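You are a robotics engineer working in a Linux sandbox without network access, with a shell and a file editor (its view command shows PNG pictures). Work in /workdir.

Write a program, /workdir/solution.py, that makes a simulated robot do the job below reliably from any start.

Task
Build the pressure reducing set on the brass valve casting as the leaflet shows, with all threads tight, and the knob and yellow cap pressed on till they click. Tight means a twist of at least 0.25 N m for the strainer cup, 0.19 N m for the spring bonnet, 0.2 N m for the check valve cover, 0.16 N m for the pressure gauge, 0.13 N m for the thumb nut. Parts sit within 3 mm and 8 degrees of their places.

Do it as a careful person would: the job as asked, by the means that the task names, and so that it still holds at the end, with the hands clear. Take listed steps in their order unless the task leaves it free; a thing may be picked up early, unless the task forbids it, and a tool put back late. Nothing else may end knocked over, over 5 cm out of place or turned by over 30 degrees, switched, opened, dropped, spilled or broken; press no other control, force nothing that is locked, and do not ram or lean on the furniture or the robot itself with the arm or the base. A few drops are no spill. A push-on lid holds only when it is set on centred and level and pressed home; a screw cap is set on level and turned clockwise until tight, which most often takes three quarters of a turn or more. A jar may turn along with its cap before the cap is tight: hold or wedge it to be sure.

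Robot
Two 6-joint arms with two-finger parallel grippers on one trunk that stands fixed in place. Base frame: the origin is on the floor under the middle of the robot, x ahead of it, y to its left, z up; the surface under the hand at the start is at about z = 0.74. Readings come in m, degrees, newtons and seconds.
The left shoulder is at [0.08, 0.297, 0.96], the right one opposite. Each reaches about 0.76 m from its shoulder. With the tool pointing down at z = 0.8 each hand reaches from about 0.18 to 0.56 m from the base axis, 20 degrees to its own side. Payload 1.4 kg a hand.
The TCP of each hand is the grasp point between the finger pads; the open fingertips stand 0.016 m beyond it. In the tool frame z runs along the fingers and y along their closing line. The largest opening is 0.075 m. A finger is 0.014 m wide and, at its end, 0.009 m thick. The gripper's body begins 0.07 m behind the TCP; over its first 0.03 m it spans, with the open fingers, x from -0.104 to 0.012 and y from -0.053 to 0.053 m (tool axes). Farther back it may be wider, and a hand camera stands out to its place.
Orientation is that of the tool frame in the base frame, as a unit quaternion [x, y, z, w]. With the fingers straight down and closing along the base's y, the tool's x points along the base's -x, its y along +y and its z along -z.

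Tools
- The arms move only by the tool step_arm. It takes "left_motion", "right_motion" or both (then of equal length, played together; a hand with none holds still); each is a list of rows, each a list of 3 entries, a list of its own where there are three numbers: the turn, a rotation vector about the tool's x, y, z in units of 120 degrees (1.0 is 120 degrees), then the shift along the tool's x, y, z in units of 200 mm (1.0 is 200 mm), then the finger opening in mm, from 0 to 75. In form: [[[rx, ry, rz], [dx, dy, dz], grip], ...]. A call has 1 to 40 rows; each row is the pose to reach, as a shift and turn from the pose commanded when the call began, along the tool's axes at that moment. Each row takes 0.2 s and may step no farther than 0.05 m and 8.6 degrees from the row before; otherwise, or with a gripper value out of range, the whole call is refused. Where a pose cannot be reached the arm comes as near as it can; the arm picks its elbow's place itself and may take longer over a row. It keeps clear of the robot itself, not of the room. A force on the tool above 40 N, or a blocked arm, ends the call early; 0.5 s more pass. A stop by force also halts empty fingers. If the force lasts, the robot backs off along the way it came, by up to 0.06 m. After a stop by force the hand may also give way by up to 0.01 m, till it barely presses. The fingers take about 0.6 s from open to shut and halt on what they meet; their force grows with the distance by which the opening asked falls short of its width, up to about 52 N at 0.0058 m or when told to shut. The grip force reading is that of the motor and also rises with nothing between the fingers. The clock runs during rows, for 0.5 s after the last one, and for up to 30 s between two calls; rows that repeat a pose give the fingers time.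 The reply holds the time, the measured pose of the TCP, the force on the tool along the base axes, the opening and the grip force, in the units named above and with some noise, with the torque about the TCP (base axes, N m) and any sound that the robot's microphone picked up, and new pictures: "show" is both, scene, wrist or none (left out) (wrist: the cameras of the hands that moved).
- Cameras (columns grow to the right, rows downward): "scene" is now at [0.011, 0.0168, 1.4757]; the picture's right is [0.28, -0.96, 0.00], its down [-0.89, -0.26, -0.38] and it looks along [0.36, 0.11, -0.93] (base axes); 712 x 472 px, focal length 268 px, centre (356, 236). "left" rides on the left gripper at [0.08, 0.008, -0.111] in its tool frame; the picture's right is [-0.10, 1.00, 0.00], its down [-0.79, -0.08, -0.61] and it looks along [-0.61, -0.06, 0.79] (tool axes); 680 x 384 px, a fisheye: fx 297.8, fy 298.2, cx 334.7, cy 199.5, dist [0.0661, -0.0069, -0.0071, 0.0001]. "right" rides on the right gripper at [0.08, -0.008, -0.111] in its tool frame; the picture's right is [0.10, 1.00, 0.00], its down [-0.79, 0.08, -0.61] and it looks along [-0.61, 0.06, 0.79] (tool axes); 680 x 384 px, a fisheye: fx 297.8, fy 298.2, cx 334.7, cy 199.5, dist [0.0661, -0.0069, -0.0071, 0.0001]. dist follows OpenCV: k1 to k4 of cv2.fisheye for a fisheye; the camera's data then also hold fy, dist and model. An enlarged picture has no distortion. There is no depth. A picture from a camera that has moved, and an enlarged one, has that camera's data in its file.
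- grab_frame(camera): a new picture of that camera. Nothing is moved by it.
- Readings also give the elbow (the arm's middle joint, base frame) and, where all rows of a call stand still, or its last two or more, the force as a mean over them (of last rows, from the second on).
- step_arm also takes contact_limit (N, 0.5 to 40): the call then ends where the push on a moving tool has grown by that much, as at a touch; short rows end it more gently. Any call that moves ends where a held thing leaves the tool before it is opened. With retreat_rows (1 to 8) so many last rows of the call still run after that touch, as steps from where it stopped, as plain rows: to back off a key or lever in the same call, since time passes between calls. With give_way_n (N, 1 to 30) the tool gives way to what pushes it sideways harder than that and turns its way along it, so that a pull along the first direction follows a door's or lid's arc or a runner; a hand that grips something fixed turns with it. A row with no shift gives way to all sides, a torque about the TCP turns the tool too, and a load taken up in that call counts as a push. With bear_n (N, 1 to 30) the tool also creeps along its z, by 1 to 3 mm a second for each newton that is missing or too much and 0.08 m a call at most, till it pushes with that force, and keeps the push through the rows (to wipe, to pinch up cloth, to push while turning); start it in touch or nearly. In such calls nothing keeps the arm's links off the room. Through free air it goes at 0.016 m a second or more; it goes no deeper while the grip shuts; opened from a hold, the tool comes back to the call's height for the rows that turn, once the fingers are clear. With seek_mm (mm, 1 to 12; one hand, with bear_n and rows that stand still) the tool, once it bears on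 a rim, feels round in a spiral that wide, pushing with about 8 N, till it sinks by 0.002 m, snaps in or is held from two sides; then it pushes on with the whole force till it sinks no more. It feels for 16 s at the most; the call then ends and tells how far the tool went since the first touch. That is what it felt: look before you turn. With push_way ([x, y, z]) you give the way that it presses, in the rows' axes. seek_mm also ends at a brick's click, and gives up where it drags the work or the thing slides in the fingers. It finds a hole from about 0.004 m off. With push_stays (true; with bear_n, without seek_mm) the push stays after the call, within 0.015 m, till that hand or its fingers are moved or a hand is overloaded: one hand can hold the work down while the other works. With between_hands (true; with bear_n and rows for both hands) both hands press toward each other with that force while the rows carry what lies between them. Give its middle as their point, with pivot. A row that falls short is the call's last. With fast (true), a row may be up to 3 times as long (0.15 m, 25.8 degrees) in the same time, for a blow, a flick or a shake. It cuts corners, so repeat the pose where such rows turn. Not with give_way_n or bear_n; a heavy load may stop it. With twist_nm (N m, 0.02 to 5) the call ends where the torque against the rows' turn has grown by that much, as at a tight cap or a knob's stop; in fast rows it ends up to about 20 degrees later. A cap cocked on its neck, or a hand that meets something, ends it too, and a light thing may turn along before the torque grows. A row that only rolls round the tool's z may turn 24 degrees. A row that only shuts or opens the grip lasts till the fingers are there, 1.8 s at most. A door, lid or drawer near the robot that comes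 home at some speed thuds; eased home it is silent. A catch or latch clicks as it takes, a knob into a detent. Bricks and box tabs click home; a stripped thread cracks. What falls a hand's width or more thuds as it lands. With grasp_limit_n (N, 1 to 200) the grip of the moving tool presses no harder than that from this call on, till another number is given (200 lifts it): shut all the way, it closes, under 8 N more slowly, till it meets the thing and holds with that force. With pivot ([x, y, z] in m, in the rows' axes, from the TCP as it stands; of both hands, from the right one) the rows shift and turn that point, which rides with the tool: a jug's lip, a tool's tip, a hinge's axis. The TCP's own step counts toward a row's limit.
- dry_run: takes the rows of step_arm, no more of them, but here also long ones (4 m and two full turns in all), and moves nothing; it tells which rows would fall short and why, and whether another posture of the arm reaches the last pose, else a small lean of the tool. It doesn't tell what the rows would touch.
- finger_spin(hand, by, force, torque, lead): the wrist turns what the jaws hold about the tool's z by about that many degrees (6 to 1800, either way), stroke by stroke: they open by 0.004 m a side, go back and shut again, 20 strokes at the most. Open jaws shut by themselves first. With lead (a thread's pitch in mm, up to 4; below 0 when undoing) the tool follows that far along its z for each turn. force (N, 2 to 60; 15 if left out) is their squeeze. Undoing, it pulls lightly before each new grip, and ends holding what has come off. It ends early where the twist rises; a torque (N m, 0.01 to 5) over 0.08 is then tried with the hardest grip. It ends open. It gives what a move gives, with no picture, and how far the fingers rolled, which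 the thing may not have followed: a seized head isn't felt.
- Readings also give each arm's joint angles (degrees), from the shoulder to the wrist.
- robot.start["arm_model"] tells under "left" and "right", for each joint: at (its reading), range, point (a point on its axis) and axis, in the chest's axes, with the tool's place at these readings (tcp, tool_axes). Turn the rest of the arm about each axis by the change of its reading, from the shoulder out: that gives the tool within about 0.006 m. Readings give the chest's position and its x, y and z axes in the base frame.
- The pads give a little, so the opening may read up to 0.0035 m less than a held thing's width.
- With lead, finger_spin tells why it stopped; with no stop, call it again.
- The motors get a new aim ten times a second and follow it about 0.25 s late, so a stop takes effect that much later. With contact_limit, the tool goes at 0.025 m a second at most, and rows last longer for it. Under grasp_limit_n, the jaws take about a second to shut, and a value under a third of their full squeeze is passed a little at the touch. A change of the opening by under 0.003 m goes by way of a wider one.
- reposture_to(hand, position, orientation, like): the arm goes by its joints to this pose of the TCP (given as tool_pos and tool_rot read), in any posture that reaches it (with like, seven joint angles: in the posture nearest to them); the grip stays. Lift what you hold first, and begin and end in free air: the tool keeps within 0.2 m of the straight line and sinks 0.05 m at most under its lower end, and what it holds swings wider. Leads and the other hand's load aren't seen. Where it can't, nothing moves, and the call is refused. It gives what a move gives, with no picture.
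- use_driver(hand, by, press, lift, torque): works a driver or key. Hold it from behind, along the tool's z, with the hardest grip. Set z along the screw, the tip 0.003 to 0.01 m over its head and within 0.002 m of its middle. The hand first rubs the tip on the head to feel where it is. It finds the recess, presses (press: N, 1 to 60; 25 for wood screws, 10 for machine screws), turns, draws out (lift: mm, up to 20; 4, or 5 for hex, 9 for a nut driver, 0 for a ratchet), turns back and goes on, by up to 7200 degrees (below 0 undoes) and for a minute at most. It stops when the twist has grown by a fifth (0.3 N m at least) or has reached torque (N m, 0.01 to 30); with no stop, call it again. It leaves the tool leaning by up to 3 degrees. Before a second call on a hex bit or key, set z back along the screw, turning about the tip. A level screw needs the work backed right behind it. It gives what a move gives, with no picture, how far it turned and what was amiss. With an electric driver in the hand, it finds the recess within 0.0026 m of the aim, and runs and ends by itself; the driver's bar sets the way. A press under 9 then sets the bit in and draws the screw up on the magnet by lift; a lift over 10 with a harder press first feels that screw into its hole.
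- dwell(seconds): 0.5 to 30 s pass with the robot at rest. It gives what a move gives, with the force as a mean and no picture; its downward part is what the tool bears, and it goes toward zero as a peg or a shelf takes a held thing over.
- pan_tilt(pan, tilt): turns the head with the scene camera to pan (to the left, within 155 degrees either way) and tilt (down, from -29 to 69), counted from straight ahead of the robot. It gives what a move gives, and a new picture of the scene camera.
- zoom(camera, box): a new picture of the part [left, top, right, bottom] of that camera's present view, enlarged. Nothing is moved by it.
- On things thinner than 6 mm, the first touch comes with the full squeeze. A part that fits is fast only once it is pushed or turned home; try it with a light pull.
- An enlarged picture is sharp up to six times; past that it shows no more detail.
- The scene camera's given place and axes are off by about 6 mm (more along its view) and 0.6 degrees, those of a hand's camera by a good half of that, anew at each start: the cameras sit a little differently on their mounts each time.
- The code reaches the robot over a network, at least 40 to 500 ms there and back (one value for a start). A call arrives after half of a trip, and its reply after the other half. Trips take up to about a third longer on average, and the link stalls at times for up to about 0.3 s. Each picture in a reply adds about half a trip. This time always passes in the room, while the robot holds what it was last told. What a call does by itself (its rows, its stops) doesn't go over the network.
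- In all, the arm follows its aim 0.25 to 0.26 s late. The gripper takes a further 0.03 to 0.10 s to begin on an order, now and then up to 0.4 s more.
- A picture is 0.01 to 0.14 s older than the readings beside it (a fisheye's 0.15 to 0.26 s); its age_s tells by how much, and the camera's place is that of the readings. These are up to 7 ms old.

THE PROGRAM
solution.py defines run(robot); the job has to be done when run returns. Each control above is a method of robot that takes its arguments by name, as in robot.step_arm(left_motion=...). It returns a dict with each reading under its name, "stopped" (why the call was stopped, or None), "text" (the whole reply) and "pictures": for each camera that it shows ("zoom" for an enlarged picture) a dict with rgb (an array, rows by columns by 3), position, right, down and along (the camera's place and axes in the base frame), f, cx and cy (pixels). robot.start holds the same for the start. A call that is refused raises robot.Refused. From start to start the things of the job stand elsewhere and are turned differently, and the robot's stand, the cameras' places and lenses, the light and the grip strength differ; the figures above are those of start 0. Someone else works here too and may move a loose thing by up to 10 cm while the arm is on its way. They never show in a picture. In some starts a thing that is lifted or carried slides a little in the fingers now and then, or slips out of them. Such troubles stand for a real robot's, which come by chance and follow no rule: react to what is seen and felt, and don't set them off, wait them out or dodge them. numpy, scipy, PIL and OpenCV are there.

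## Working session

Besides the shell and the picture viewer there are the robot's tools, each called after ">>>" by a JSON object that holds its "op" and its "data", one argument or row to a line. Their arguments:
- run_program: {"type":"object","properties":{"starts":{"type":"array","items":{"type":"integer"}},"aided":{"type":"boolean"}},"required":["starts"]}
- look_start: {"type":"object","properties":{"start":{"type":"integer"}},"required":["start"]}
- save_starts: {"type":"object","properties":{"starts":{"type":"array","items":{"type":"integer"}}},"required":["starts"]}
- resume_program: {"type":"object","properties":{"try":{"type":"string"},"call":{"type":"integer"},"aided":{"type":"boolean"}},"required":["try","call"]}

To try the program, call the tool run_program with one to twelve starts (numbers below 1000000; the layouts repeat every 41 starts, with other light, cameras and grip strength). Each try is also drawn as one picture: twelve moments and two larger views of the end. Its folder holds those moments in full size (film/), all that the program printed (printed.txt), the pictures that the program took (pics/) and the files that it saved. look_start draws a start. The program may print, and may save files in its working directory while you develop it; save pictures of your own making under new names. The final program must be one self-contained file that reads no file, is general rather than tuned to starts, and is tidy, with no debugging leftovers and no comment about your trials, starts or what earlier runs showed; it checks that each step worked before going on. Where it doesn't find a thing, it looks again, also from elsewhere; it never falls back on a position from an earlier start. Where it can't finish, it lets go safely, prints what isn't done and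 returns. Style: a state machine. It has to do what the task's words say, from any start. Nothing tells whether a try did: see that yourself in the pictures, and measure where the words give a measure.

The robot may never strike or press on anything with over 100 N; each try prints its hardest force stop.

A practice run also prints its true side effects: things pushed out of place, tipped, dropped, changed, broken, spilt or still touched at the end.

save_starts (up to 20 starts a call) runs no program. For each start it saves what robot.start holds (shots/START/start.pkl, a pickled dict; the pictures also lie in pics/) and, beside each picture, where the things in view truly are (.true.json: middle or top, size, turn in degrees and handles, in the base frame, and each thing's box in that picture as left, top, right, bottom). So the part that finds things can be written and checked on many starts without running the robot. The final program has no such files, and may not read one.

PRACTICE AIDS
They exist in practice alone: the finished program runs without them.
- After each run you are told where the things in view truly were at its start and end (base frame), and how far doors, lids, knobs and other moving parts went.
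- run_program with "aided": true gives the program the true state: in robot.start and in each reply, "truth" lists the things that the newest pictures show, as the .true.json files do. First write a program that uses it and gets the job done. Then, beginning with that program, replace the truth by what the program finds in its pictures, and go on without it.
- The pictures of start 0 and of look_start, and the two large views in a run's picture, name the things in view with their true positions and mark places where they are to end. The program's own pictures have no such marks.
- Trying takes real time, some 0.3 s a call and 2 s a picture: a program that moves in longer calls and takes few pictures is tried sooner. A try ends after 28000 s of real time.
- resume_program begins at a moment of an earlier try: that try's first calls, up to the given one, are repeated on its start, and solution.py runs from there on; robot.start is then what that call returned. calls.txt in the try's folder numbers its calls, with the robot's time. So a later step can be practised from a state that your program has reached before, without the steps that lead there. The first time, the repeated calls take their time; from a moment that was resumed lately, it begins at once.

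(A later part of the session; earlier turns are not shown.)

>>> {"op": "run_program", "data": {
  "starts": [1],
  "aided": true
}}

```text
start 1: the program ran to its end; ended at 147 s after 178 calls; force stops 0; side effects: none; picture: runs/008_start1/film.png
truly, at the start (base frame, m): valve casting middle [0.465, -0.198, 0.773], turned 86.0 degrees; strainer mesh middle [0.552, 0.32, 0.794], turned -90.0 degrees; cup seal middle [0.414, 0.32, 0.766], turned -90.0 degrees; reducer cartridge middle [0.48, 0.389, 0.757], turned 51.0 degrees; diaphragm middle [0.414, 0.25, 0.771], turned -90.0 degrees; slip ring middle [0.372, 0.4, 0.745], turned -157.0 degrees; coil spring middle [0.339, 0.325, 0.774], turned -102.0 degrees; spring plate middle [0.363, 0.013, 0.763], turned -54.0 degrees; check valve middle [0.387, 0.182, 0.772], turned -28.0 degrees; fibre washer middle [0.414, 0.11, 0.766], turned -90.0 degrees; stop lever middle [0.35, 0.224, 0.766], turned -90.0 degrees; strainer cup middle [0.541, 0.098, 0.785], turned 9.0 degrees; spring bonnet middle [0.58, 0.261, 0.791], turned 46.0 degrees; setting knob middle [0.538, 0.394, 0.749], turned 76.0 degrees; check valve cover middle [0.352, -0.162, 0.753], turned 94.0 degrees; test point cap middle [0.3, 0.236, 0.748], turned 105.0 degrees
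truly, at the end (base frame, m): valve casting middle [0.465, -0.198, 0.773], turned 86.0 degrees; cup seal middle [0.414, 0.32, 0.766], turned -90.0 degrees; reducer cartridge middle [0.48, 0.389, 0.757], turned 51.0 degrees; diaphragm middle [0.414, 0.25, 0.771], turned -90.0 degrees; slip ring middle [0.372, 0.4, 0.745], turned -157.0 degrees; coil spring middle [0.339, 0.325, 0.774], turned -102.0 degrees; spring plate middle [0.363, 0.013, 0.763], turned -54.0 degrees; check valve middle [0.387, 0.182, 0.772], turned -28.0 degrees; fibre washer middle [0.414, 0.11, 0.766], turned -90.0 degrees; stop lever middle [0.35, 0.224, 0.766], turned -90.0 degrees; strainer cup middle [0.541, 0.098, 0.785], turned 9.0 degrees; spring bonnet middle [0.58, 0.261, 0.791], turned 46.0 degrees; check valve cover middle [0.352, -0.162, 0.753], turned 94.0 degrees; test point cap middle [0.3, 0.236, 0.748], turned 105.0 degrees; pressure gauge middle [0.354, -0.077, 0.761], turned 126.0 degrees; thumb nut middle [0.559, -0.088, 0.747], turned 154.0 degrees
-1.47 -0.59 -4.73]
strainer mesh True learn [-0.49  0.49  0.04] [-0.   -0.03  0.04] move [-1.71  1.02 -0.24]
cup seal True learn [-0.07  0.67  0.09] [-0.03 -0.04  0.13] move [-1.01 -2.73  3.61] [ 0.23 -1.7  -0.25] [2.17 1.6  2.9 ] [4.43 0.89 3.81]
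coil spring True learn [-0.23  0.02 -0.19] [0.01 0.11 0.01] move [66.94  0.88 -4.16] [65.9  1.  -3.9] [65.83  1.   -3.9 ] [65.85  1.19 -3.79]
reducer cartridge True learn [ 0.7  -0.08  0.02] [-0.01 -0.01 -0.01] move [ 4.06 -3.4   0.19]
setting knob True learn [-0.59  0.87 -0.15] [-0.    0.03  0.12] move [ 4.91 -0.19  1.31]
slip ring True learn [ 2.56 -0.28  0.3 ] [-0.05  0.02 -0.12] move [ 5.33 -0.82  2.69]
right 5 [ 0.71 -0.07  0.74 -0.2  -1.35  2.16]
cast0 True learn [ 0.26 -0.76 -0.54] [ 0.03  0.23 -0.23] move [ 2.91 -2.63 -2.99] [ 0.71 -0.29  1.41] [ 1.12 -0.56 -2.37] [ 0.41 -0.19  0.93]
cast0 True learn [ 1.3  -0.88 -0.56] [ 0.04 -0.2  -0.14] move [-0.4   0.28  0.13] [1.26 0.18 0.14] [-1.05 -0.61  1.06] [-2.2   0.03 -0.51]
cast1 True learn [ 0.33 -0.35  0.88] [ 0.03 -0.1  -0.12] move [ 1.56 -0.9   4.52] [-1.97  0.15 -1.53] [-0.5  -0.3  -2.73] [ 2.61 -0.52  2.55]
cast1 True learn [ 0.64 -0.22 -0.77] [ 0.04 -0.04 -0.08] move [-0.9  -2.18  0.1 ] [ 2.72 -0.11  0.19] [ 1.64  1.17 -0.99] [-0.57  0.06  0.71]
cast2 True learn [ 0.04  0.08 -0.16] [-0.05  0.08  0.18] move [ 1.31 -1.01 -1.5 ] [0.19 0.31 0.58] [0.38 1.94 1.6 ] [-2.33 -1.35 -2.29]
cast2 True learn [ 0.92  0.15 -0.7 ] [ 0.04 -0.08  0.02] move [-2.59  1.42  1.58] [3.32 0.05 0.24] [-2.4  -0.05 -1.6 ] [ 1.45 -0.51 -0.09]
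check valve cover True learn [-0.26 -0.41 -0.01] [-0.01 -0.02 -0.09] move [16.4   2.04 13.65] [17.66  3.33 14.85] [17.66  3.42 14.86] [17.57  3.42 14.76]
cast3 True learn [ 0.34 -0.52 -0.18] [-0.13  0.02  0.04] move [ 2.09  2.61 -3.24] [ 0.11  0.94 -2.73] [-0.83  0.17  0.19] [ 0.29  0.09 -4.16]
cast3 True learn [ 0.2  -1.1  -0.47] [-0.15 -0.02 -0.07] move [-3.03  2.45 -1.83] [ 2.97 -0.2   3.67] [ 0.09 -0.68 -1.46] [1.59 1.55 3.63]
nut True learn [ 2.22 -0.23 -0.21] [ 0.08  0.13 -0.16] move [ 4.25 -1.09  2.41]
cast4 True learn [-1.34 -0.    0.79] [-0.04 -0.12  0.05] move [ 2.72 -0.19  4.53] [-6.73 -2.95 -6.2 ] [-1.51  0.57 -3.  ] [0.2  0.43 1.67]
cast4 True learn [ 0.05 -0.37 -0.86] [-0.13 -0.01  0.01] move [-2.38 -0.2  -5.57] [0.88 0.58 2.71] [1.3  0.85 1.62] [1.03 0.53 1.06]
gauge True learn [-1.79 -1.29 -1.08] [-0.17  0.25 -0.  ] move [-7.88  5.05 -5.21]
spring plate True learn [1.4  0.19 1.27] [ 0.13 -0.13 -0.01] move [-1.01 -1.64 -6.05]
```

```bash
cd /workdir && ls && wc -l src/*.py dev/*.py && cat src/a_geom.py
```

```text
build.py
dev
mont.py
pics
runs
shots
solution.py
src
start0
tmp
  250 src/a_geom.py
  197 src/b_bench.py
  269 src/c_arm.py
   67 src/h_rig.py
   40 dev/base0.py
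   23 dev/dl.py
    9 dev/t1.py
   17 dev/t2.py
   20 dev/t3.py
   41 dev/t4.py
   28 dev/t5.py
   99 dev/vis0.py
   47 dev/x_close.py
 1107 total
"""Builds the pressure reducing set on the brass valve casting."""
import itertools
from functools import lru_cache

import cv2
import numpy as np

cv2.setNumThreads(1)

MM = 0.001
DEG = np.pi / 180
UP = np.array([0.0, 0.0, 1.0])
TABLE_Z = 0.74
DOWN = np.diag([-1.0, 1.0, -1.0])


class Trouble(Exception):
    """A step did not work out; the state machine decides what comes next."""


# ---------------------------------------------------------------- geometry

def norm(v):
    return np.sqrt(np.sum(np.square(v), axis=-1))


def unit(v):
    v = np.asarray(v, float)
    return v / (norm(v)[..., None] + 1e-12)


def cross(a, b):
    a, b = np.asarray(a), np.asarray(b)
    return np.stack([a[..., 1] * b[..., 2] - a[..., 2] * b[..., 1],
                     a[..., 2] * b[..., 0] - a[..., 0] * b[..., 2],
                     a[..., 0] * b[..., 1] - a[..., 1] * b[..., 0]], -1)


def rot(vector):
    return cv2.Rodrigues(np.asarray(vector, float))[0]


def rotvec(R):
    axis = np.array([R[2, 1] - R[1, 2], R[0, 2] - R[2, 0], R[1, 0] - R[0, 1]]) / 2
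    sine, cosine = norm(axis), (np.trace(R) - 1) / 2
    if cosine < -0.99:
        return cv2.Rodrigues(R)[0].ravel()
    return axis * (np.arctan2(sine, cosine) / sine if sine > 1e-9 else 1.0)


def rot_z(angle):
    return rot(UP * angle)


def rot_between(a, b):
    """The smallest rotation that takes direction a to direction b."""
    axis = cross(a, b)
    if norm(axis) < 1e-9:
        return np.eye(3) if a @ b > 0 else rot(np.pi * across(a))
    return rot(unit(axis) * np.arctan2(norm(axis), a @ b))


def across(a):
    return unit(cross(a, [1.0, 0, 0] if abs(a[0]) < 0.8 else [0, 1.0, 0]))


def angle_between(a, b):
    return np.arctan2(norm(cross(a, b)), a @ b)


def heading(angle):
    return np.array([np.cos(angle), np.sin(angle), 0.0])


def azimuth(v):
    return np.arctan2(v[1], v[0])


def wrap(angle):
    return (angle + np.pi) % (2 * np.pi) - np.pi


def at_height(point, z):
    return np.array([point[0], point[1], z])


def from_quaternion(q):
    q = unit(q)
    return rot(unit(q[:3]) * 2 * np.arctan2(norm(q[:3]), q[3]))


def gauss_newton(residual, x, step, rounds=3):
    """Least squares by finite differences; gives the solution and its information matrix."""
    for _ in range(rounds):
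        r = residual(x)
        J = np.stack([(residual(x + d) - r) / s for d, s in zip(np.diag(step), step)], 1)
        info = J.T @ J
        x = x - np.linalg.solve(info, J.T @ r)
    return x, info


# ---------------------------------------------------------------- pictures

class View:
    """A picture with the pose and lens of the camera that took it."""

    def __init__(self, picture):
        self.rgb = np.ascontiguousarray(picture["rgb"])
        self.p = np.array(picture["position"], float)
        u, _, vt = np.linalg.svd(np.array([picture[k] for k in ("right", "down", "along")], float).T)
        self.R = u @ vt
        self.f = np.array([picture["f"], picture.get("fy", picture["f"])], float)
        self.centre = np.array([picture["cx"], picture["cy"]], float)
        self.dist = np.array(picture["dist"]) if picture.get("model") == "fisheye" else None
        self.size = np.array(self.rgb.shape[1::-1])
        self.cache = {}

    def posed(self, p, R):
        other = object.__new__(View)
        other.__dict__.update(self.__dict__, p=p, R=R)
        return other

    def _stretch(self, angle):
        k, a2 = self.dist, angle * angle
        return 1 + a2 * (k[0] + a2 * (k[1] + a2 * (k[2] + a2 * k[3])))

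    def project(self, points):
        d = (points - self.p) @ self.R
        if self.dist is None:
            return self.centre + self.f * d[..., :2] / np.maximum(d[..., 2:], 1e-6)
        r = norm(d[..., :2]) + 1e-12
        angle = np.minimum(np.arctan2(r, d[..., 2]), 1.5)
        return self.centre + self.f * d[..., :2] * (angle * self._stretch(angle) / r)[..., None]

    def ray(self, pixels):
        xy = (np.asarray(pixels, float) - self.centre) / self.f
        if self.dist is None:
            return unit(np.concatenate([xy, np.ones_like(xy[..., :1])], -1)) @ self.R.T
        r = norm(xy)[..., None] + 1e-12
        angle = r
        for _ in range(8):
            angle = r / self._stretch(angle)
        return np.concatenate([xy / r * np.sin(angle), np.cos(angle)], -1) @ self.R.T

    def on_plane(self, pixels, z):
        return hit_plane(self.p, self.ray(pixels), z)

    def shows(self, pixels, margin=0):
        return np.all((pixels >= margin) & (pixels <= self.size - 1 - margin), axis=-1)

    def scale(self, point):
        """Pixels per metre at that point."""
        d = point - self.p
        return self.f[0] / (norm(d) if self.dist is not None else max(d @ self.R[:, 2], 1e-3))


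def hit_plane(origin, rays, z):
    return origin + rays * ((z - origin[2]) / np.minimum(rays[..., 2:], -1e-6))


def sample(image, pixels):
    """Bilinear samples at an array of pixels; zero outside the picture."""
    flat = np.asarray(pixels, np.float32).reshape(-1, 2)
    count = len(flat)
    flat = np.concatenate([flat, np.zeros((-count % 256 + 256, 2), np.float32)]).reshape(-1, 256, 2)
    values = cv2.remap(image, flat, None, cv2.INTER_LINEAR)
    return values.reshape(-1, *image.shape[2:])[:count].reshape(pixels.shape[:-1] + image.shape[2:])


def blur(image, sigma):
    return cv2.GaussianBlur(image, (0, 0), sigma)


def shrink(mask, size):
    return cv2.erode(mask.astype(np.uint8), np.ones((size, size), np.uint8)) > 0


def grow(mask, size):
    return cv2.dilate(mask.astype(np.uint8), cv2.getStructuringElement(cv2.MORPH_ELLIPSE, (size, size))) > 0


def tone(view, sigma):
    """The picture on a scale where edges weigh much the same in light and in shade."""
    sigma = max(0.6, round(sigma * 2) / 2)
    if ("tone", sigma) not in view.cache:
        view.cache["tone", sigma] = blur(np.sqrt(view.rgb.astype(np.float32) + 8), sigma)
    return view.cache["tone", sigma]


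def find_edges(view, points, tangents, reach, usable=None):
    """Looks across each model edge for the picture's edge.

    Gives the edge pixels, their normals and their weights.
    """
    pixels = view.project(points)
    along = unit(view.project(points + 1e-4 * tangents) - pixels)
    normals = along[:, ::-1] * [1, -1]
    reach = max(reach * view.scale(points.mean(0)), 2.0)
    step = max(0.5, reach / 10)
    offsets = np.arange(-12, 13) * step
    line = pixels[:, None] + offsets[:, None] * normals[:, None]
    image = tone(view, 0.8 * step)
    strip = sum(sample(image, line + k * max(step, 1.2) * along[:, None]) for k in (-1, 0, 1)) / 3
    slope = norm(strip[:, 2:] - strip[:, :-2]) * max(0.8 * step, 1.0) / step
    peak = (slope[:, 1:-1] >= slope[:, :-2]) & (slope[:, 1:-1] > slope[:, 2:])
    merit = peak * np.sqrt(slope[:, 1:-1]) * np.exp(-(offsets[2:-2] / reach) ** 2 * 1.5)
    best = merit.argmax(1) + 1
    before, top, after = (slope[np.arange(len(best)), best + k] for k in (-1, 0, 1))
    fraction = np.clip(0.5 * (before - after) / (before - 2 * top + after - 1e-9), -0.5, 0.5)
    found = pixels + (offsets[best + 1] + fraction * step)[:, None] * normals
    weight = np.clip((top - 0.15) / 0.6, 0, 1) * (merit.max(1) > 0) * view.shows(pixels, reach + 3)
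    if usable is not None:
        weight = weight * usable(pixels)
    return found, normals, weight


def fit_edges(model, x, sigma, reaches, noise=0.4 * MM):
    """Moves the parameters x till the model's edges lie on the pictures' edges.

    model(x) gives a list of (view, place, tangents, usable), where place(x) gives a view and the
    edge points for parameters near x. sigma is how far each parameter may be from its first value.
    Gives the parameters, the share of edges that were met, and the parameters' deviations.
    """
    start, sigma = np.array(x, float), np.array(sigma, float)
    x, steps = start, np.diag(np.minimum(sigma, 0.01) * 0.01)
    for reach in reaches:
        rows, gaps, weights = [], [], []
        for place, tangents, usable in model(x):
            view, points = place(x)
            if not len(points):
                continue
            found, normals, weight = find_edges(view, points, tangents, reach, usable)
            pixels, scale = view.project(points), view.scale(points.mean(0))
            moved = [place(x + d) for d in steps]
            rows.append(np.stack([np.sum((v.project(X) - pixels) * normals, 1) for v, X in moved], 1)
                        / np.diag(steps) / scale)
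            gaps.append(np.sum((found - pixels) * normals, 1) / scale)
            seen = view.shows(pixels, 4) & (usable(pixels) > 0 if usable else True)
            weights.append(np.where(seen, weight, -1))
        if not rows:
            return x, 0.0, sigma
        J, gap, weight = np.concatenate(rows), np.concatenate(gaps), np.concatenate(weights)
        change = np.zeros(len(x))
        for width in (0.7, 0.4, 0.3, 0.3):
            w = np.maximum(weight, 0) / (1 + ((gap - J @ change) / (width * reach)) ** 2) ** 2 / noise ** 2
            info = (J.T * w) @ J + np.diag(sigma ** -2)
            change = np.linalg.solve(info, (J.T * w) @ gap + (start - x) / sigma ** 2)
        x = x + change
    met = np.maximum(weight, 0) * np.exp(-((gap - J @ change) / (0.6 * reaches[-1])) ** 2)
    return x, met.sum() / max(np.sum(weight >= 0), 1), np.sqrt(np.diag(np.linalg.inv(info)))
```

```bash
cd /workdir && cat src/b_bench.py src/c_arm.py
```

```text
# ---------------------------------------------------------------- the bench as the head camera sees it

BOARD_SIZE = np.array([0.264, 0.34])
BOARD_Z = 0.754
MAP_ORIGIN = np.array([0.10, -0.70])
MAP_SHAPE = (720, 1400)


def plane_grid(origin, shape, step, z):
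    x, y = (np.arange(n, dtype=np.float32) * step + o for n, o in zip(shape, origin))
    return np.stack([*np.meshgrid(x, y, indexing="ij"), np.full(shape, z, np.float32)], -1)


def warp(image, view, grid):
    pixels = view.project(grid).astype(np.float32)
    return cv2.remap(image, pixels, None, cv2.INTER_LINEAR)


def mat_mask(rgb):
    r, g, b = np.moveaxis(blur(rgb, 1).astype(np.float32) + 1, -1, 0)
    return (g > 1.07 * r) & (g < 1.9 * r) & (g > 0.95 * b) & (g < 1.6 * b) & (g > 22)


def wood_mask(rgb):
    r, g, b = np.moveaxis(blur(rgb, 1).astype(np.float32) + 1, -1, 0)
    return (r > 0.995 * g) & (r > 1.22 * b) & (r < 1.7 * g) & (r > 70)


class Board:
    """The kit board, whose known size also tells the head camera's height and tilt."""

    def __init__(self, centre, yaw):
        self.centre, self.yaw = at_height(centre, BOARD_Z), yaw

    def to_world(self, local):
        return self.centre + np.asarray(local) @ rot_z(self.yaw).T

    def outside(self, points):
        """Distance beyond the board's outline; negative over the board."""
        local = (points - self.centre) @ rot_z(self.yaw)
        return np.max(np.abs(local[..., :2]) - BOARD_SIZE / 2, axis=-1)

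    def floor(self, points):
        return np.where(self.outside(points) < 0, BOARD_Z, TABLE_Z)


def outline_board(tiles):
    """The board's rough place: where a rectangle of its size holds most wood."""
    step = 2 * MM
    grid = plane_grid(MAP_ORIGIN, np.array(MAP_SHAPE) // 2, step, BOARD_Z)
    vote = np.zeros(grid.shape[:2], np.float32)
    for view in tiles:
        vote += warp(wood_mask(view.rgb).astype(np.float32) - mat_mask(view.rgb), view, grid)
    vote = np.clip(vote, -1, 1)
    middle = (vote.shape[1] / 2, vote.shape[0] / 2)
    best = (-np.inf,)
    for degrees in np.arange(-12, 12.5, 1.5):
        turn = cv2.getRotationMatrix2D(middle, -degrees, 1)
        turned = cv2.warpAffine(vote, turn, vote.shape[::-1])
        inner, outer = (np.round(BOARD_SIZE[::-1] / step).astype(int) + k for k in (0, 8))
        score = (2 * cv2.boxFilter(turned, -1, tuple(inner), normalize=False)
                 - cv2.boxFilter(turned, -1, tuple(outer), normalize=False))
        _, top, _, where = cv2.minMaxLoc(score)
        if top > best[0]:
            column, row = cv2.invertAffineTransform(turn) @ [*where, 1]
            best = (top, MAP_ORIGIN + step * np.array([row, column]), degrees * DEG)
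    if best[0] < 0.4 * np.prod(BOARD_SIZE / step):
        raise Trouble("the kit board was not found")
    return Board(*best[1:])


def fit_board(tiles):
    """Gives the board and the correction (rise, turn) of the head camera's pose."""
    rough = outline_board(tiles)
    eye = rot_z(-rough.yaw) @ (tiles[0].p - rough.centre)
    points, tangents = [], []
    for axis, sign in itertools.product((0, 1), (-1, 1)):
        line = np.zeros((70, 3))
        line[:, axis] = sign * BOARD_SIZE[axis] / 2
        line[:, 1 - axis] = np.linspace(-0.48, 0.48, 70) * BOARD_SIZE[1 - axis]
        if sign * (eye[axis] - line[0, axis]) > 0:
            line[:, 2] = TABLE_Z - BOARD_Z
        points.append(line)
        tangents.append(np.tile(np.eye(3)[1 - axis], (70, 1)))
    points, tangents = np.concatenate(points), np.concatenate(tangents)
    entries = []
    for view in tiles:
        seen = view.shows(view.project(rough.to_world(points)), 25)
        rgb = view.rgb.astype(np.float32) + 4
        warmth = np.clip(110 + 600 * np.log(rgb[..., :1] / rgb[..., 1:2]), 0, 120)
        warm = view.posed(view.p, view.R)
        warm.rgb, warm.cache = np.repeat(warmth, 3, 2), {}

        def place(x, warm=warm, local=points[seen]):
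            board = Board(rough.centre[:2] + x[:2], rough.yaw + x[2])
            return warm.posed(warm.p + UP * x[3], rot([x[4], x[5], 0]) @ warm.R), board.to_world(local)

        entries.append((place, tangents[seen] @ rot_z(rough.yaw).T, None))
    x, share, _ = fit_edges(lambda x: entries, np.zeros(6), [0.03, 0.03, 0.05, 0.01, 0.01, 0.01],
                            np.array([12, 8, 5, 3, 2, 1.2, 1.0]) * MM)
    if share < 0.35:
        raise Trouble("the kit board's edges were not found")
    return Board(rough.centre[:2] + x[:2], rough.yaw + x[2]), x[3], rot([x[4], x[5], 0])


def mat_texture(view, grid):
    """The fine mottling of the bench mat on a 1 mm grid, and where the mat is seen."""
    if "mottle" not in view.cache:
        light = np.log(view.rgb.astype(np.float32) @ np.float32([0.3, 0.55, 0.15]) + 4)
        view.cache["mottle"] = np.dstack([blur(light, 0.6), shrink(mat_mask(view.rgb), 5)])
    light, seen = np.moveaxis(warp(view.cache["mottle"], view, grid), -1, 0)
    seen = (seen > 0.99).astype(np.float32)
    fine, wide = (blur(light * seen, s) / (blur(seen, s) + 1e-4) for s in (1.3, 5))
    return np.clip(fine - wide, -0.05, 0.05) * seen, seen


class MatMap:
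    """The mat's mottling, by which a hand camera tells where it truly is."""

    def __init__(self, tiles):
        self.grid = plane_grid(MAP_ORIGIN, MAP_SHAPE, MM, TABLE_Z)
        self.texture = np.zeros(MAP_SHAPE, np.float32)
        self.weight = np.zeros(MAP_SHAPE, np.float32)
        for view in tiles:
            self.add(view)

    def add(self, view):
        corners = view.on_plane(view.size * np.array([[0, 0], [0, 1], [1, 0], [1, 1]]), TABLE_Z)
        part = self.window(corners.min(0), corners.max(0))
        if min(self.weight[part].shape) < 10:
            return
        texture, seen = mat_texture(view, self.grid[part])
        del view.cache["mottle"]
        weight = np.minimum(cv2.distanceTransform(seen.astype(np.uint8), cv2.DIST_L2, 3), 20)
        weight = np.maximum(weight - 2, 0)
        total = self.weight[part] + weight
        self.texture[part] = (self.texture[part] * self.weight[part] + texture * weight) / (total + 1e-6)
        self.weight[part] = total

    @staticmethod
    def window(low, high):
        first, last = (np.clip((p[:2] - MAP_ORIGIN) / MM, 0, MAP_SHAPE).astype(int) for p in (low, high))
        return slice(first[0], last[0]), slice(first[1], last[1])

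    def match(self, view, search, half=16):
        """Patches of the mat: where the view's pose puts them, and where they are."""
        middle = view.on_plane([340, 130], TABLE_Z)
        span = np.clip(1.3 * (view.p[2] - TABLE_Z), 0.2, 0.32)
        part = self.window(middle - span, middle + span)
        grid = self.grid[part]
        if min(grid.shape[:2]) < 50:
            return np.zeros((2, 0, 3))
        texture, seen = mat_texture(view, grid)
        seen = shrink(seen, 5).astype(np.float32)
        texture *= seen
        full = cv2.blur(seen, (2 * half + 1,) * 2) > 0.7
        pitch = int(np.clip(np.sqrt(full.sum() / (60 if search > 10 else 160)), 9, 40))
        pairs, wide = [], half + search
        for i, j in np.argwhere(full[half:-half:pitch, half:-half:pitch]) * pitch + half:
            a, b = i + part[0].start, j + part[1].start
            if min(a, b) < wide or a + wide >= MAP_SHAPE[0] or b + wide >= MAP_SHAPE[1]:
                continue
            score = cv2.matchTemplate(self.texture[a - wide:a + wide + 1, b - wide:b + wide + 1],
                                      texture[i - half:i + half + 1, j - half:j + half + 1],
                                      cv2.TM_CCOEFF_NORMED)
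            _, top, _, (x, y) = cv2.minMaxLoc(score)
            if top < 0.5 or not (0 < x < 2 * search and 0 < y < 2 * search):
                continue
            dx, dy = (0.5 * (lo - hi) / (lo - 2 * top + hi - 1e-9)
                      for lo, hi in (score[y, x - 1:x + 2:2], score[y - 1:y + 2:2, x]))
            pairs.append((grid[i, j], grid[i, j] + MM * np.array([y + dy - search, x + dx - search, 0])))
        return np.array(pairs, float).reshape(-1, 2, 3).transpose(1, 0, 2)

    def locate(self, view, searches):
        """The view at its true pose and the information on that pose (shift, turn), or None."""
        for search in searches:
            seen, true = self.match(view, search)
            if len(seen) < 10:
                return None
            rays = seen - view.p
            slant = np.clip(0.2 / norm(rays), 0.4, 1.0)
            gaps = (true - seen)[:, :2]
            support = np.sum(norm(gaps[:, None] - gaps) < 0.25 * search * MM, axis=1)
            x = np.r_[gaps[support.argmax()], 0, 0, 0, 0]

            def miss(x):
                return (hit_plane(view.p + x[:3], rays @ rot(x[3:]).T, TABLE_Z) - true)[:, :2]

            for width in np.array([0.3, 0.2, 0.1, 0.06]) * search * MM + 0.4 * MM:
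                weight = slant / (1 + (norm(miss(x)) / width) ** 2) / (0.7 * MM)
                x, info = gauss_newton(
                    lambda x: np.r_[(miss(x) * weight[:, None]).ravel(), x / 0.05], x, np.full(6, 1e-5), 1)
            view = view.posed(view.p + x[:3], rot(x[3:]) @ view.R)
        good = norm(miss(x)) < 1.0 * MM
        return (view, info) if good.sum() >= max(10, 0.5 * len(good)) else None


# ---------------------------------------------------------------- the arms

SIDE = {"left": 1, "right": -1}
SHOULDER_Z, SHOULDER_OUT = 0.96, 0.02
UPPER_ARM, FOREARM, FOREARM_BEND = 0.264, np.hypot(0.245, 0.06), np.arctan2(0.06, 0.245)
WRIST_LINK, HAND_LINK, HAND_OFFSET = 0.0739, 0.1664, 0.044
JOINT_LOW = np.array([-140, -88, 2, -88, -88, -118]) * DEG
JOINT_HIGH = np.array([140, 118, 175, 88, 88, 118]) * DEG
FRICTION_LAG = np.array([0.27, 0.80, 0.70, 0.50, 0.35, 0.40]) * DEG
JOINT_PLAY = 0.25 * DEG
OPEN = 75.0


def base_of(hand):
    return np.array([0.06, 0.3 * SIDE[hand], SHOULDER_Z])


def forward(hand, q):
    """The tool's pose at these joint angles, and the places of elbow, wrist and hand."""
    out, side = heading(q[0]), heading(q[0] + np.pi / 2)

    def link(angle):
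        return np.sin(angle) * out + np.cos(angle) * UP

    pitch = q[1] + q[2] + q[3]
    elbow = base_of(hand) + SHOULDER_OUT * out + UPPER_ARM * link(q[1])
    wrist = elbow + FOREARM * link(q[1] + q[2] - FOREARM_BEND)
    centre = wrist + WRIST_LINK * link(pitch)
    z = np.cos(q[4]) * link(pitch) + np.sin(q[4]) * side
    back = link(pitch + np.pi / 2)
    x = np.cos(q[5]) * back + np.sin(q[5]) * cross(z, back)
    return centre + HAND_LINK * z + HAND_OFFSET * x, np.array([x, cross(z, x), z]).T, (elbow, wrist, centre)


def inverse(hand, p, R):
    """Joint angles for tool poses (arrays allowed); NaN where the arm is too short."""
    x, z = R[..., :, 0], R[..., :, 2]
    centre = p - HAND_LINK * z - HAND_OFFSET * x - base_of(hand)
    yaw = np.arctan2(centre[..., 1], centre[..., 0])
    out = np.stack([np.cos(yaw), np.sin(yaw), 0 * yaw], -1)
    pitch = np.arctan2(np.sum(z * out, -1), z[..., 2]) % (2 * np.pi)
    lean = np.arcsin(np.clip(np.sum(z * cross(UP, out), -1), -1, 1))
    back = np.cos(pitch)[..., None] * out - np.sin(pitch)[..., None] * UP
    roll = np.arctan2(np.sum(x * cross(z, back), -1), np.sum(x * back, -1))
    far = norm(centre[..., :2]) - SHOULDER_OUT - WRIST_LINK * np.sin(pitch)
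    high = centre[..., 2] - WRIST_LINK * np.cos(pitch)
    cosine = (far ** 2 + high ** 2 - UPPER_ARM ** 2 - FOREARM ** 2) / (2 * UPPER_ARM * FOREARM)
    bend = np.arccos(np.where(np.abs(cosine) <= 1, cosine, np.nan))
    shoulder = np.arctan2(far, high) - np.arctan2(FOREARM * np.sin(bend), UPPER_ARM + FOREARM * np.cos(bend))
    elbow = bend + FOREARM_BEND
    return np.stack([yaw, shoulder, elbow, pitch - shoulder - elbow, lean, roll], -1)


def joint_room(q):
    """The least angle left to any joint's limit or to the stretched arm; negative beyond."""
    room = np.minimum(np.min(np.minimum(q - JOINT_LOW, JOINT_HIGH - q), -1),
                      (q[..., 2] - FOREARM_BEND - 12 * DEG) / 3)
    return np.where(np.isnan(room), -1.0, room)


class ArmModel:
    """Learns where the hand truly is from what the motors read.

    Its parameters are joint offsets, flex under weight, play, and the mounts of base and hand.
    """

    SIGMA = np.r_[[0.03] * 6, [0.003] * 4, [0.002] * 6, [0.012, 0.012, 0.004], [0.008] * 3,
                  [0.002] * 3, [0.005] * 3]
    PLAY_GUESS = np.array([-0.06, -0.1, -0.08, -0.17, -0.07, -0.05]) * DEG

    def __init__(self, hand):
        self.hand = hand
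        self.x = np.zeros(len(self.SIGMA))
        self.x[10:16] = self.PLAY_GUESS
        self.info = np.diag(self.SIGMA ** -2.0)
        self.nudge = None

    def weight_torques(self, q):
        p, R, (elbow, wrist, centre) = forward(self.hand, q)
        out, shoulder = heading(q[0]), base_of(self.hand)
        masses = [((shoulder + elbow) / 2, 1.2), ((elbow + wrist) / 2, 1.0), (centre, 0.4),
                  (centre + 0.07 * R[:, 2], 0.8)]
        torques = [sum(9.8 * m * (c - joint) @ out for c, m in masses[k:])
                   for k, joint in enumerate((shoulder, elbow, wrist))]
        return np.array(torques + [-0.55 * np.sin(q[4])])

    def predict(self, x, q, play, torques):
        bent = q + x[:6] + x[10:16] * play
        bent[1:5] += x[6:10] * torques
        p, R, _ = forward(self.hand, bent)
        base, tilt = base_of(self.hand), rot(x[19:22])
        return base + x[16:19] + tilt @ (p + R @ x[22:25] - base), tilt @ R @ rot(x[25:28])

    def pose(self, q, play):
        p, R = self.predict(self.x, q, play, self.weight_torques(q))
        if self.nudge is None:
            return p, R
        where, shift, turn = self.nudge
        near = np.exp(-(norm(q - where) / 0.7) ** 2)
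        return p + near * shift, rot(near * turn) @ R

    def joints(self, p, R, play):
        """The motor angles that put the hand truly at this pose."""
        aim_p, aim_R = p, R
        q = inverse(self.hand, p, R)
        for _ in range(4):
            if np.isnan(q).any():
                q = inverse(self.hand, aim_p - 0.03 * unit(at_height(p - base_of(self.hand), 0)), aim_R)
                if np.isnan(q).any():
                    return q
            read_p, read_R, _ = forward(self.hand, q)
            true_p, true_R = self.pose(q, play)
            aim_p, aim_R = read_p + p - true_p, read_R @ true_R.T @ R
            q = inverse(self.hand, aim_p, aim_R)
        return q

    def learn(self, q, play, p, R, covariance):
        """Takes in a measured pose of the hand; covariance is that of its (shift, turn)."""
        torques, old = self.weight_torques(q), self.x

        def miss(x):
            model_p, model_R = self.predict(x, q, play, torques)
            return np.r_[p - model_p, rotvec(R @ model_R.T)]

        scatter = np.diag(np.r_[[0.6 * MM] * 3, [0.1 * DEG] * 3] ** 2)
        whiten = np.linalg.cholesky(np.linalg.inv(covariance + scatter)).T
        prior = np.linalg.cholesky(self.info).T
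        self.x, self.info = gauss_newton(lambda x: np.r_[whiten @ miss(x), prior @ (x - old)],
                                         old, np.full(len(old), 1e-6))
        rest = scatter @ np.linalg.solve(covariance + scatter, miss(self.x))
        self.nudge = (q, rest[:3], rest[3:])


class Arm:
    """One arm, moved in true coordinates."""

    def __init__(self, robot, hand):
        self.robot, self.hand = robot, hand
        self.model = ArmModel(hand)
        self.play = np.zeros(6)
        self.grip = OPEN
        self.q = None
        self.read(robot.start)
        self.lag = np.zeros(6)
        camera = View(robot.start["pictures"][hand])
        p, R, _ = forward(hand, self.q)
        self.mount_p, self.mount_R = R.T @ (camera.p - p), R.T @ camera.R
        self.mount_shift = np.zeros(3)

    def read(self, reply):
        def value(name):
            return np.array(reply[f"{self.hand}_{name}"], float)

        q = inverse(self.hand, value("tool_pos"), from_quaternion(value("tool_rot")))
        if np.isnan(q).any():
            q = self.q
        if self.q is not None:
            self.play = np.clip(self.play + (q - self.q) / JOINT_PLAY * 2, -1, 1)
        self.q, self.reply = q, reply
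        self.force, self.torque = value("contact_force"), value("torque")
        self.width = float(value("grip_width")) / MM

    @property
    def pose(self):
        return self.model.pose(self.q, self.play)

    def solve(self, p, R):
        q = self.model.joints(p, R, self.play)
        q = self.model.joints(p, R, np.clip(self.play + np.nan_to_num(q - self.q) / JOINT_PLAY * 2, -1, 1))
        if joint_room(q) < 0:
            raise Trouble(f"the {self.hand} arm cannot reach there")
        return q

    def send(self, commands, grips=None, **options):
        """Plays motor commands, one a row, and keeps track of how far the joints trail them."""
        p0, R0, _ = forward(self.hand, self.q + self.lag)
        grips = [self.grip] * len(commands) if grips is None else grips
        rows = []
        for q, grip in zip(commands, grips):
            p, R, _ = forward(self.hand, q)
            rows.append([(rotvec(R0.T @ R) / (120 * DEG)).tolist(), (R0.T @ (p - p0) / 0.2).tolist(),
                         float(np.clip(grip, 0, OPEN))])
        reply = self.robot.step_arm(**{self.hand + "_motion": rows}, **options)
        self.grip = grips[-1]
        self.read(reply)
        self.lag = commands[-1] - self.q
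        return reply

    def relax(self, limit=1.5):
        """In free air the joints trail their command by no more than their friction allows."""
        self.lag = np.clip(self.lag, -limit * FRICTION_LAG, limit * FRICTION_LAG)

    def lead(self, path):
        """Commands that lead a joint path by the friction, so that the joints follow it."""
        commands, last, lag = [], self.q, self.lag
        for q in path:
            step = q - last
            moving = np.abs(step) > 0.03 * DEG
            lag = np.where(moving, np.sign(step) * np.maximum(FRICTION_LAG, np.sign(step) * lag), lag)
            commands.append(q + lag)
            last = np.where(moving, q, last)
        return commands

    def split(self, commands, shift, turn):
        """Adds rows where a step would be too long."""
        rows, last = [], self.q + self.lag
        for q in commands:
            for count in itertools.count(1):
                steps = [last + (q - last) * k / count for k in range(count + 1)]
                poses = [forward(self.hand, s) for s in steps]
                if all(norm(b[0] - a[0]) <= shift and norm(rotvec(b[1] @ a[1].T)) <= turn
                       for a, b in zip(poses, poses[1:])):
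                    break
            rows += steps[1:]
            last = q
        return rows

    def play_path(self, path, fast=False, grip=None, **options):
        """Follows a joint path; gives the last reply, which tells of any stop."""
        reach = 2.2 if fast else 1.0
        rows = self.split(self.lead(path), 0.046 * reach, 8.2 * DEG * reach)
        if grip is not None:
            self.grip = grip
        if fast:
            rows.append(rows[-1])
            options["fast"] = True
        for first in range(0, len(rows), 40):
            reply = self.send(rows[first:first + 40], **options)
            if reply["stopped"]:
                break
        self.relax()
        return reply

    def line(self, p, R, step):
        """The joint path of a straight move."""
        p0, R0 = self.pose
        turn = rotvec(R @ R0.T)
        count = int(max(1, np.ceil(norm(p - p0) / step), np.ceil(norm(turn) / (7 * DEG))))
        return [self.solve(p0 + (p - p0) * k / count, rot(turn * k / count) @ R0) for k in range(1, count + 1)]

    def move(self, p, R, step=0.03, **options):
        return self.play_path(self.line(p, R, step), **options)

    def settle(self, p, R, within=0.4 * MM, tries=5):
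        """Creeps to a pose in free air; gives the distance left."""
        for _ in range(tries):
            now_p, now_R = self.pose
            if norm((p - now_p) * [1, 1, 0.5]) < within and norm(rotvec(R @ now_R.T)) < 0.4 * DEG:
                break
            self.play_path([self.solve(p, R)])
        return norm(p - self.pose[0])

    def place_camera(self, view):
        """Gives a picture just taken by this hand's camera its true pose."""
        read_p, read_R, _ = forward(self.hand, self.q)
        p, R = self.pose
        carry = R @ read_R.T
        return view.posed(p + carry @ (view.p - read_p) + R @ self.mount_shift, carry @ view.R)

    def learn(self, guess, view, info):
        """Takes in a picture whose pose was guessed as one thing and found to be another."""
        p, R = self.pose
        turn = view.R @ guess.R.T
        lever = turn @ (p - guess.p)
        carry = np.eye(6)
        carry[:3, 3:] = cross(np.eye(3), lever).T
        self.model.learn(self.q, self.play, view.p + lever, turn @ R, carry @ np.linalg.inv(info) @ carry.T)
```

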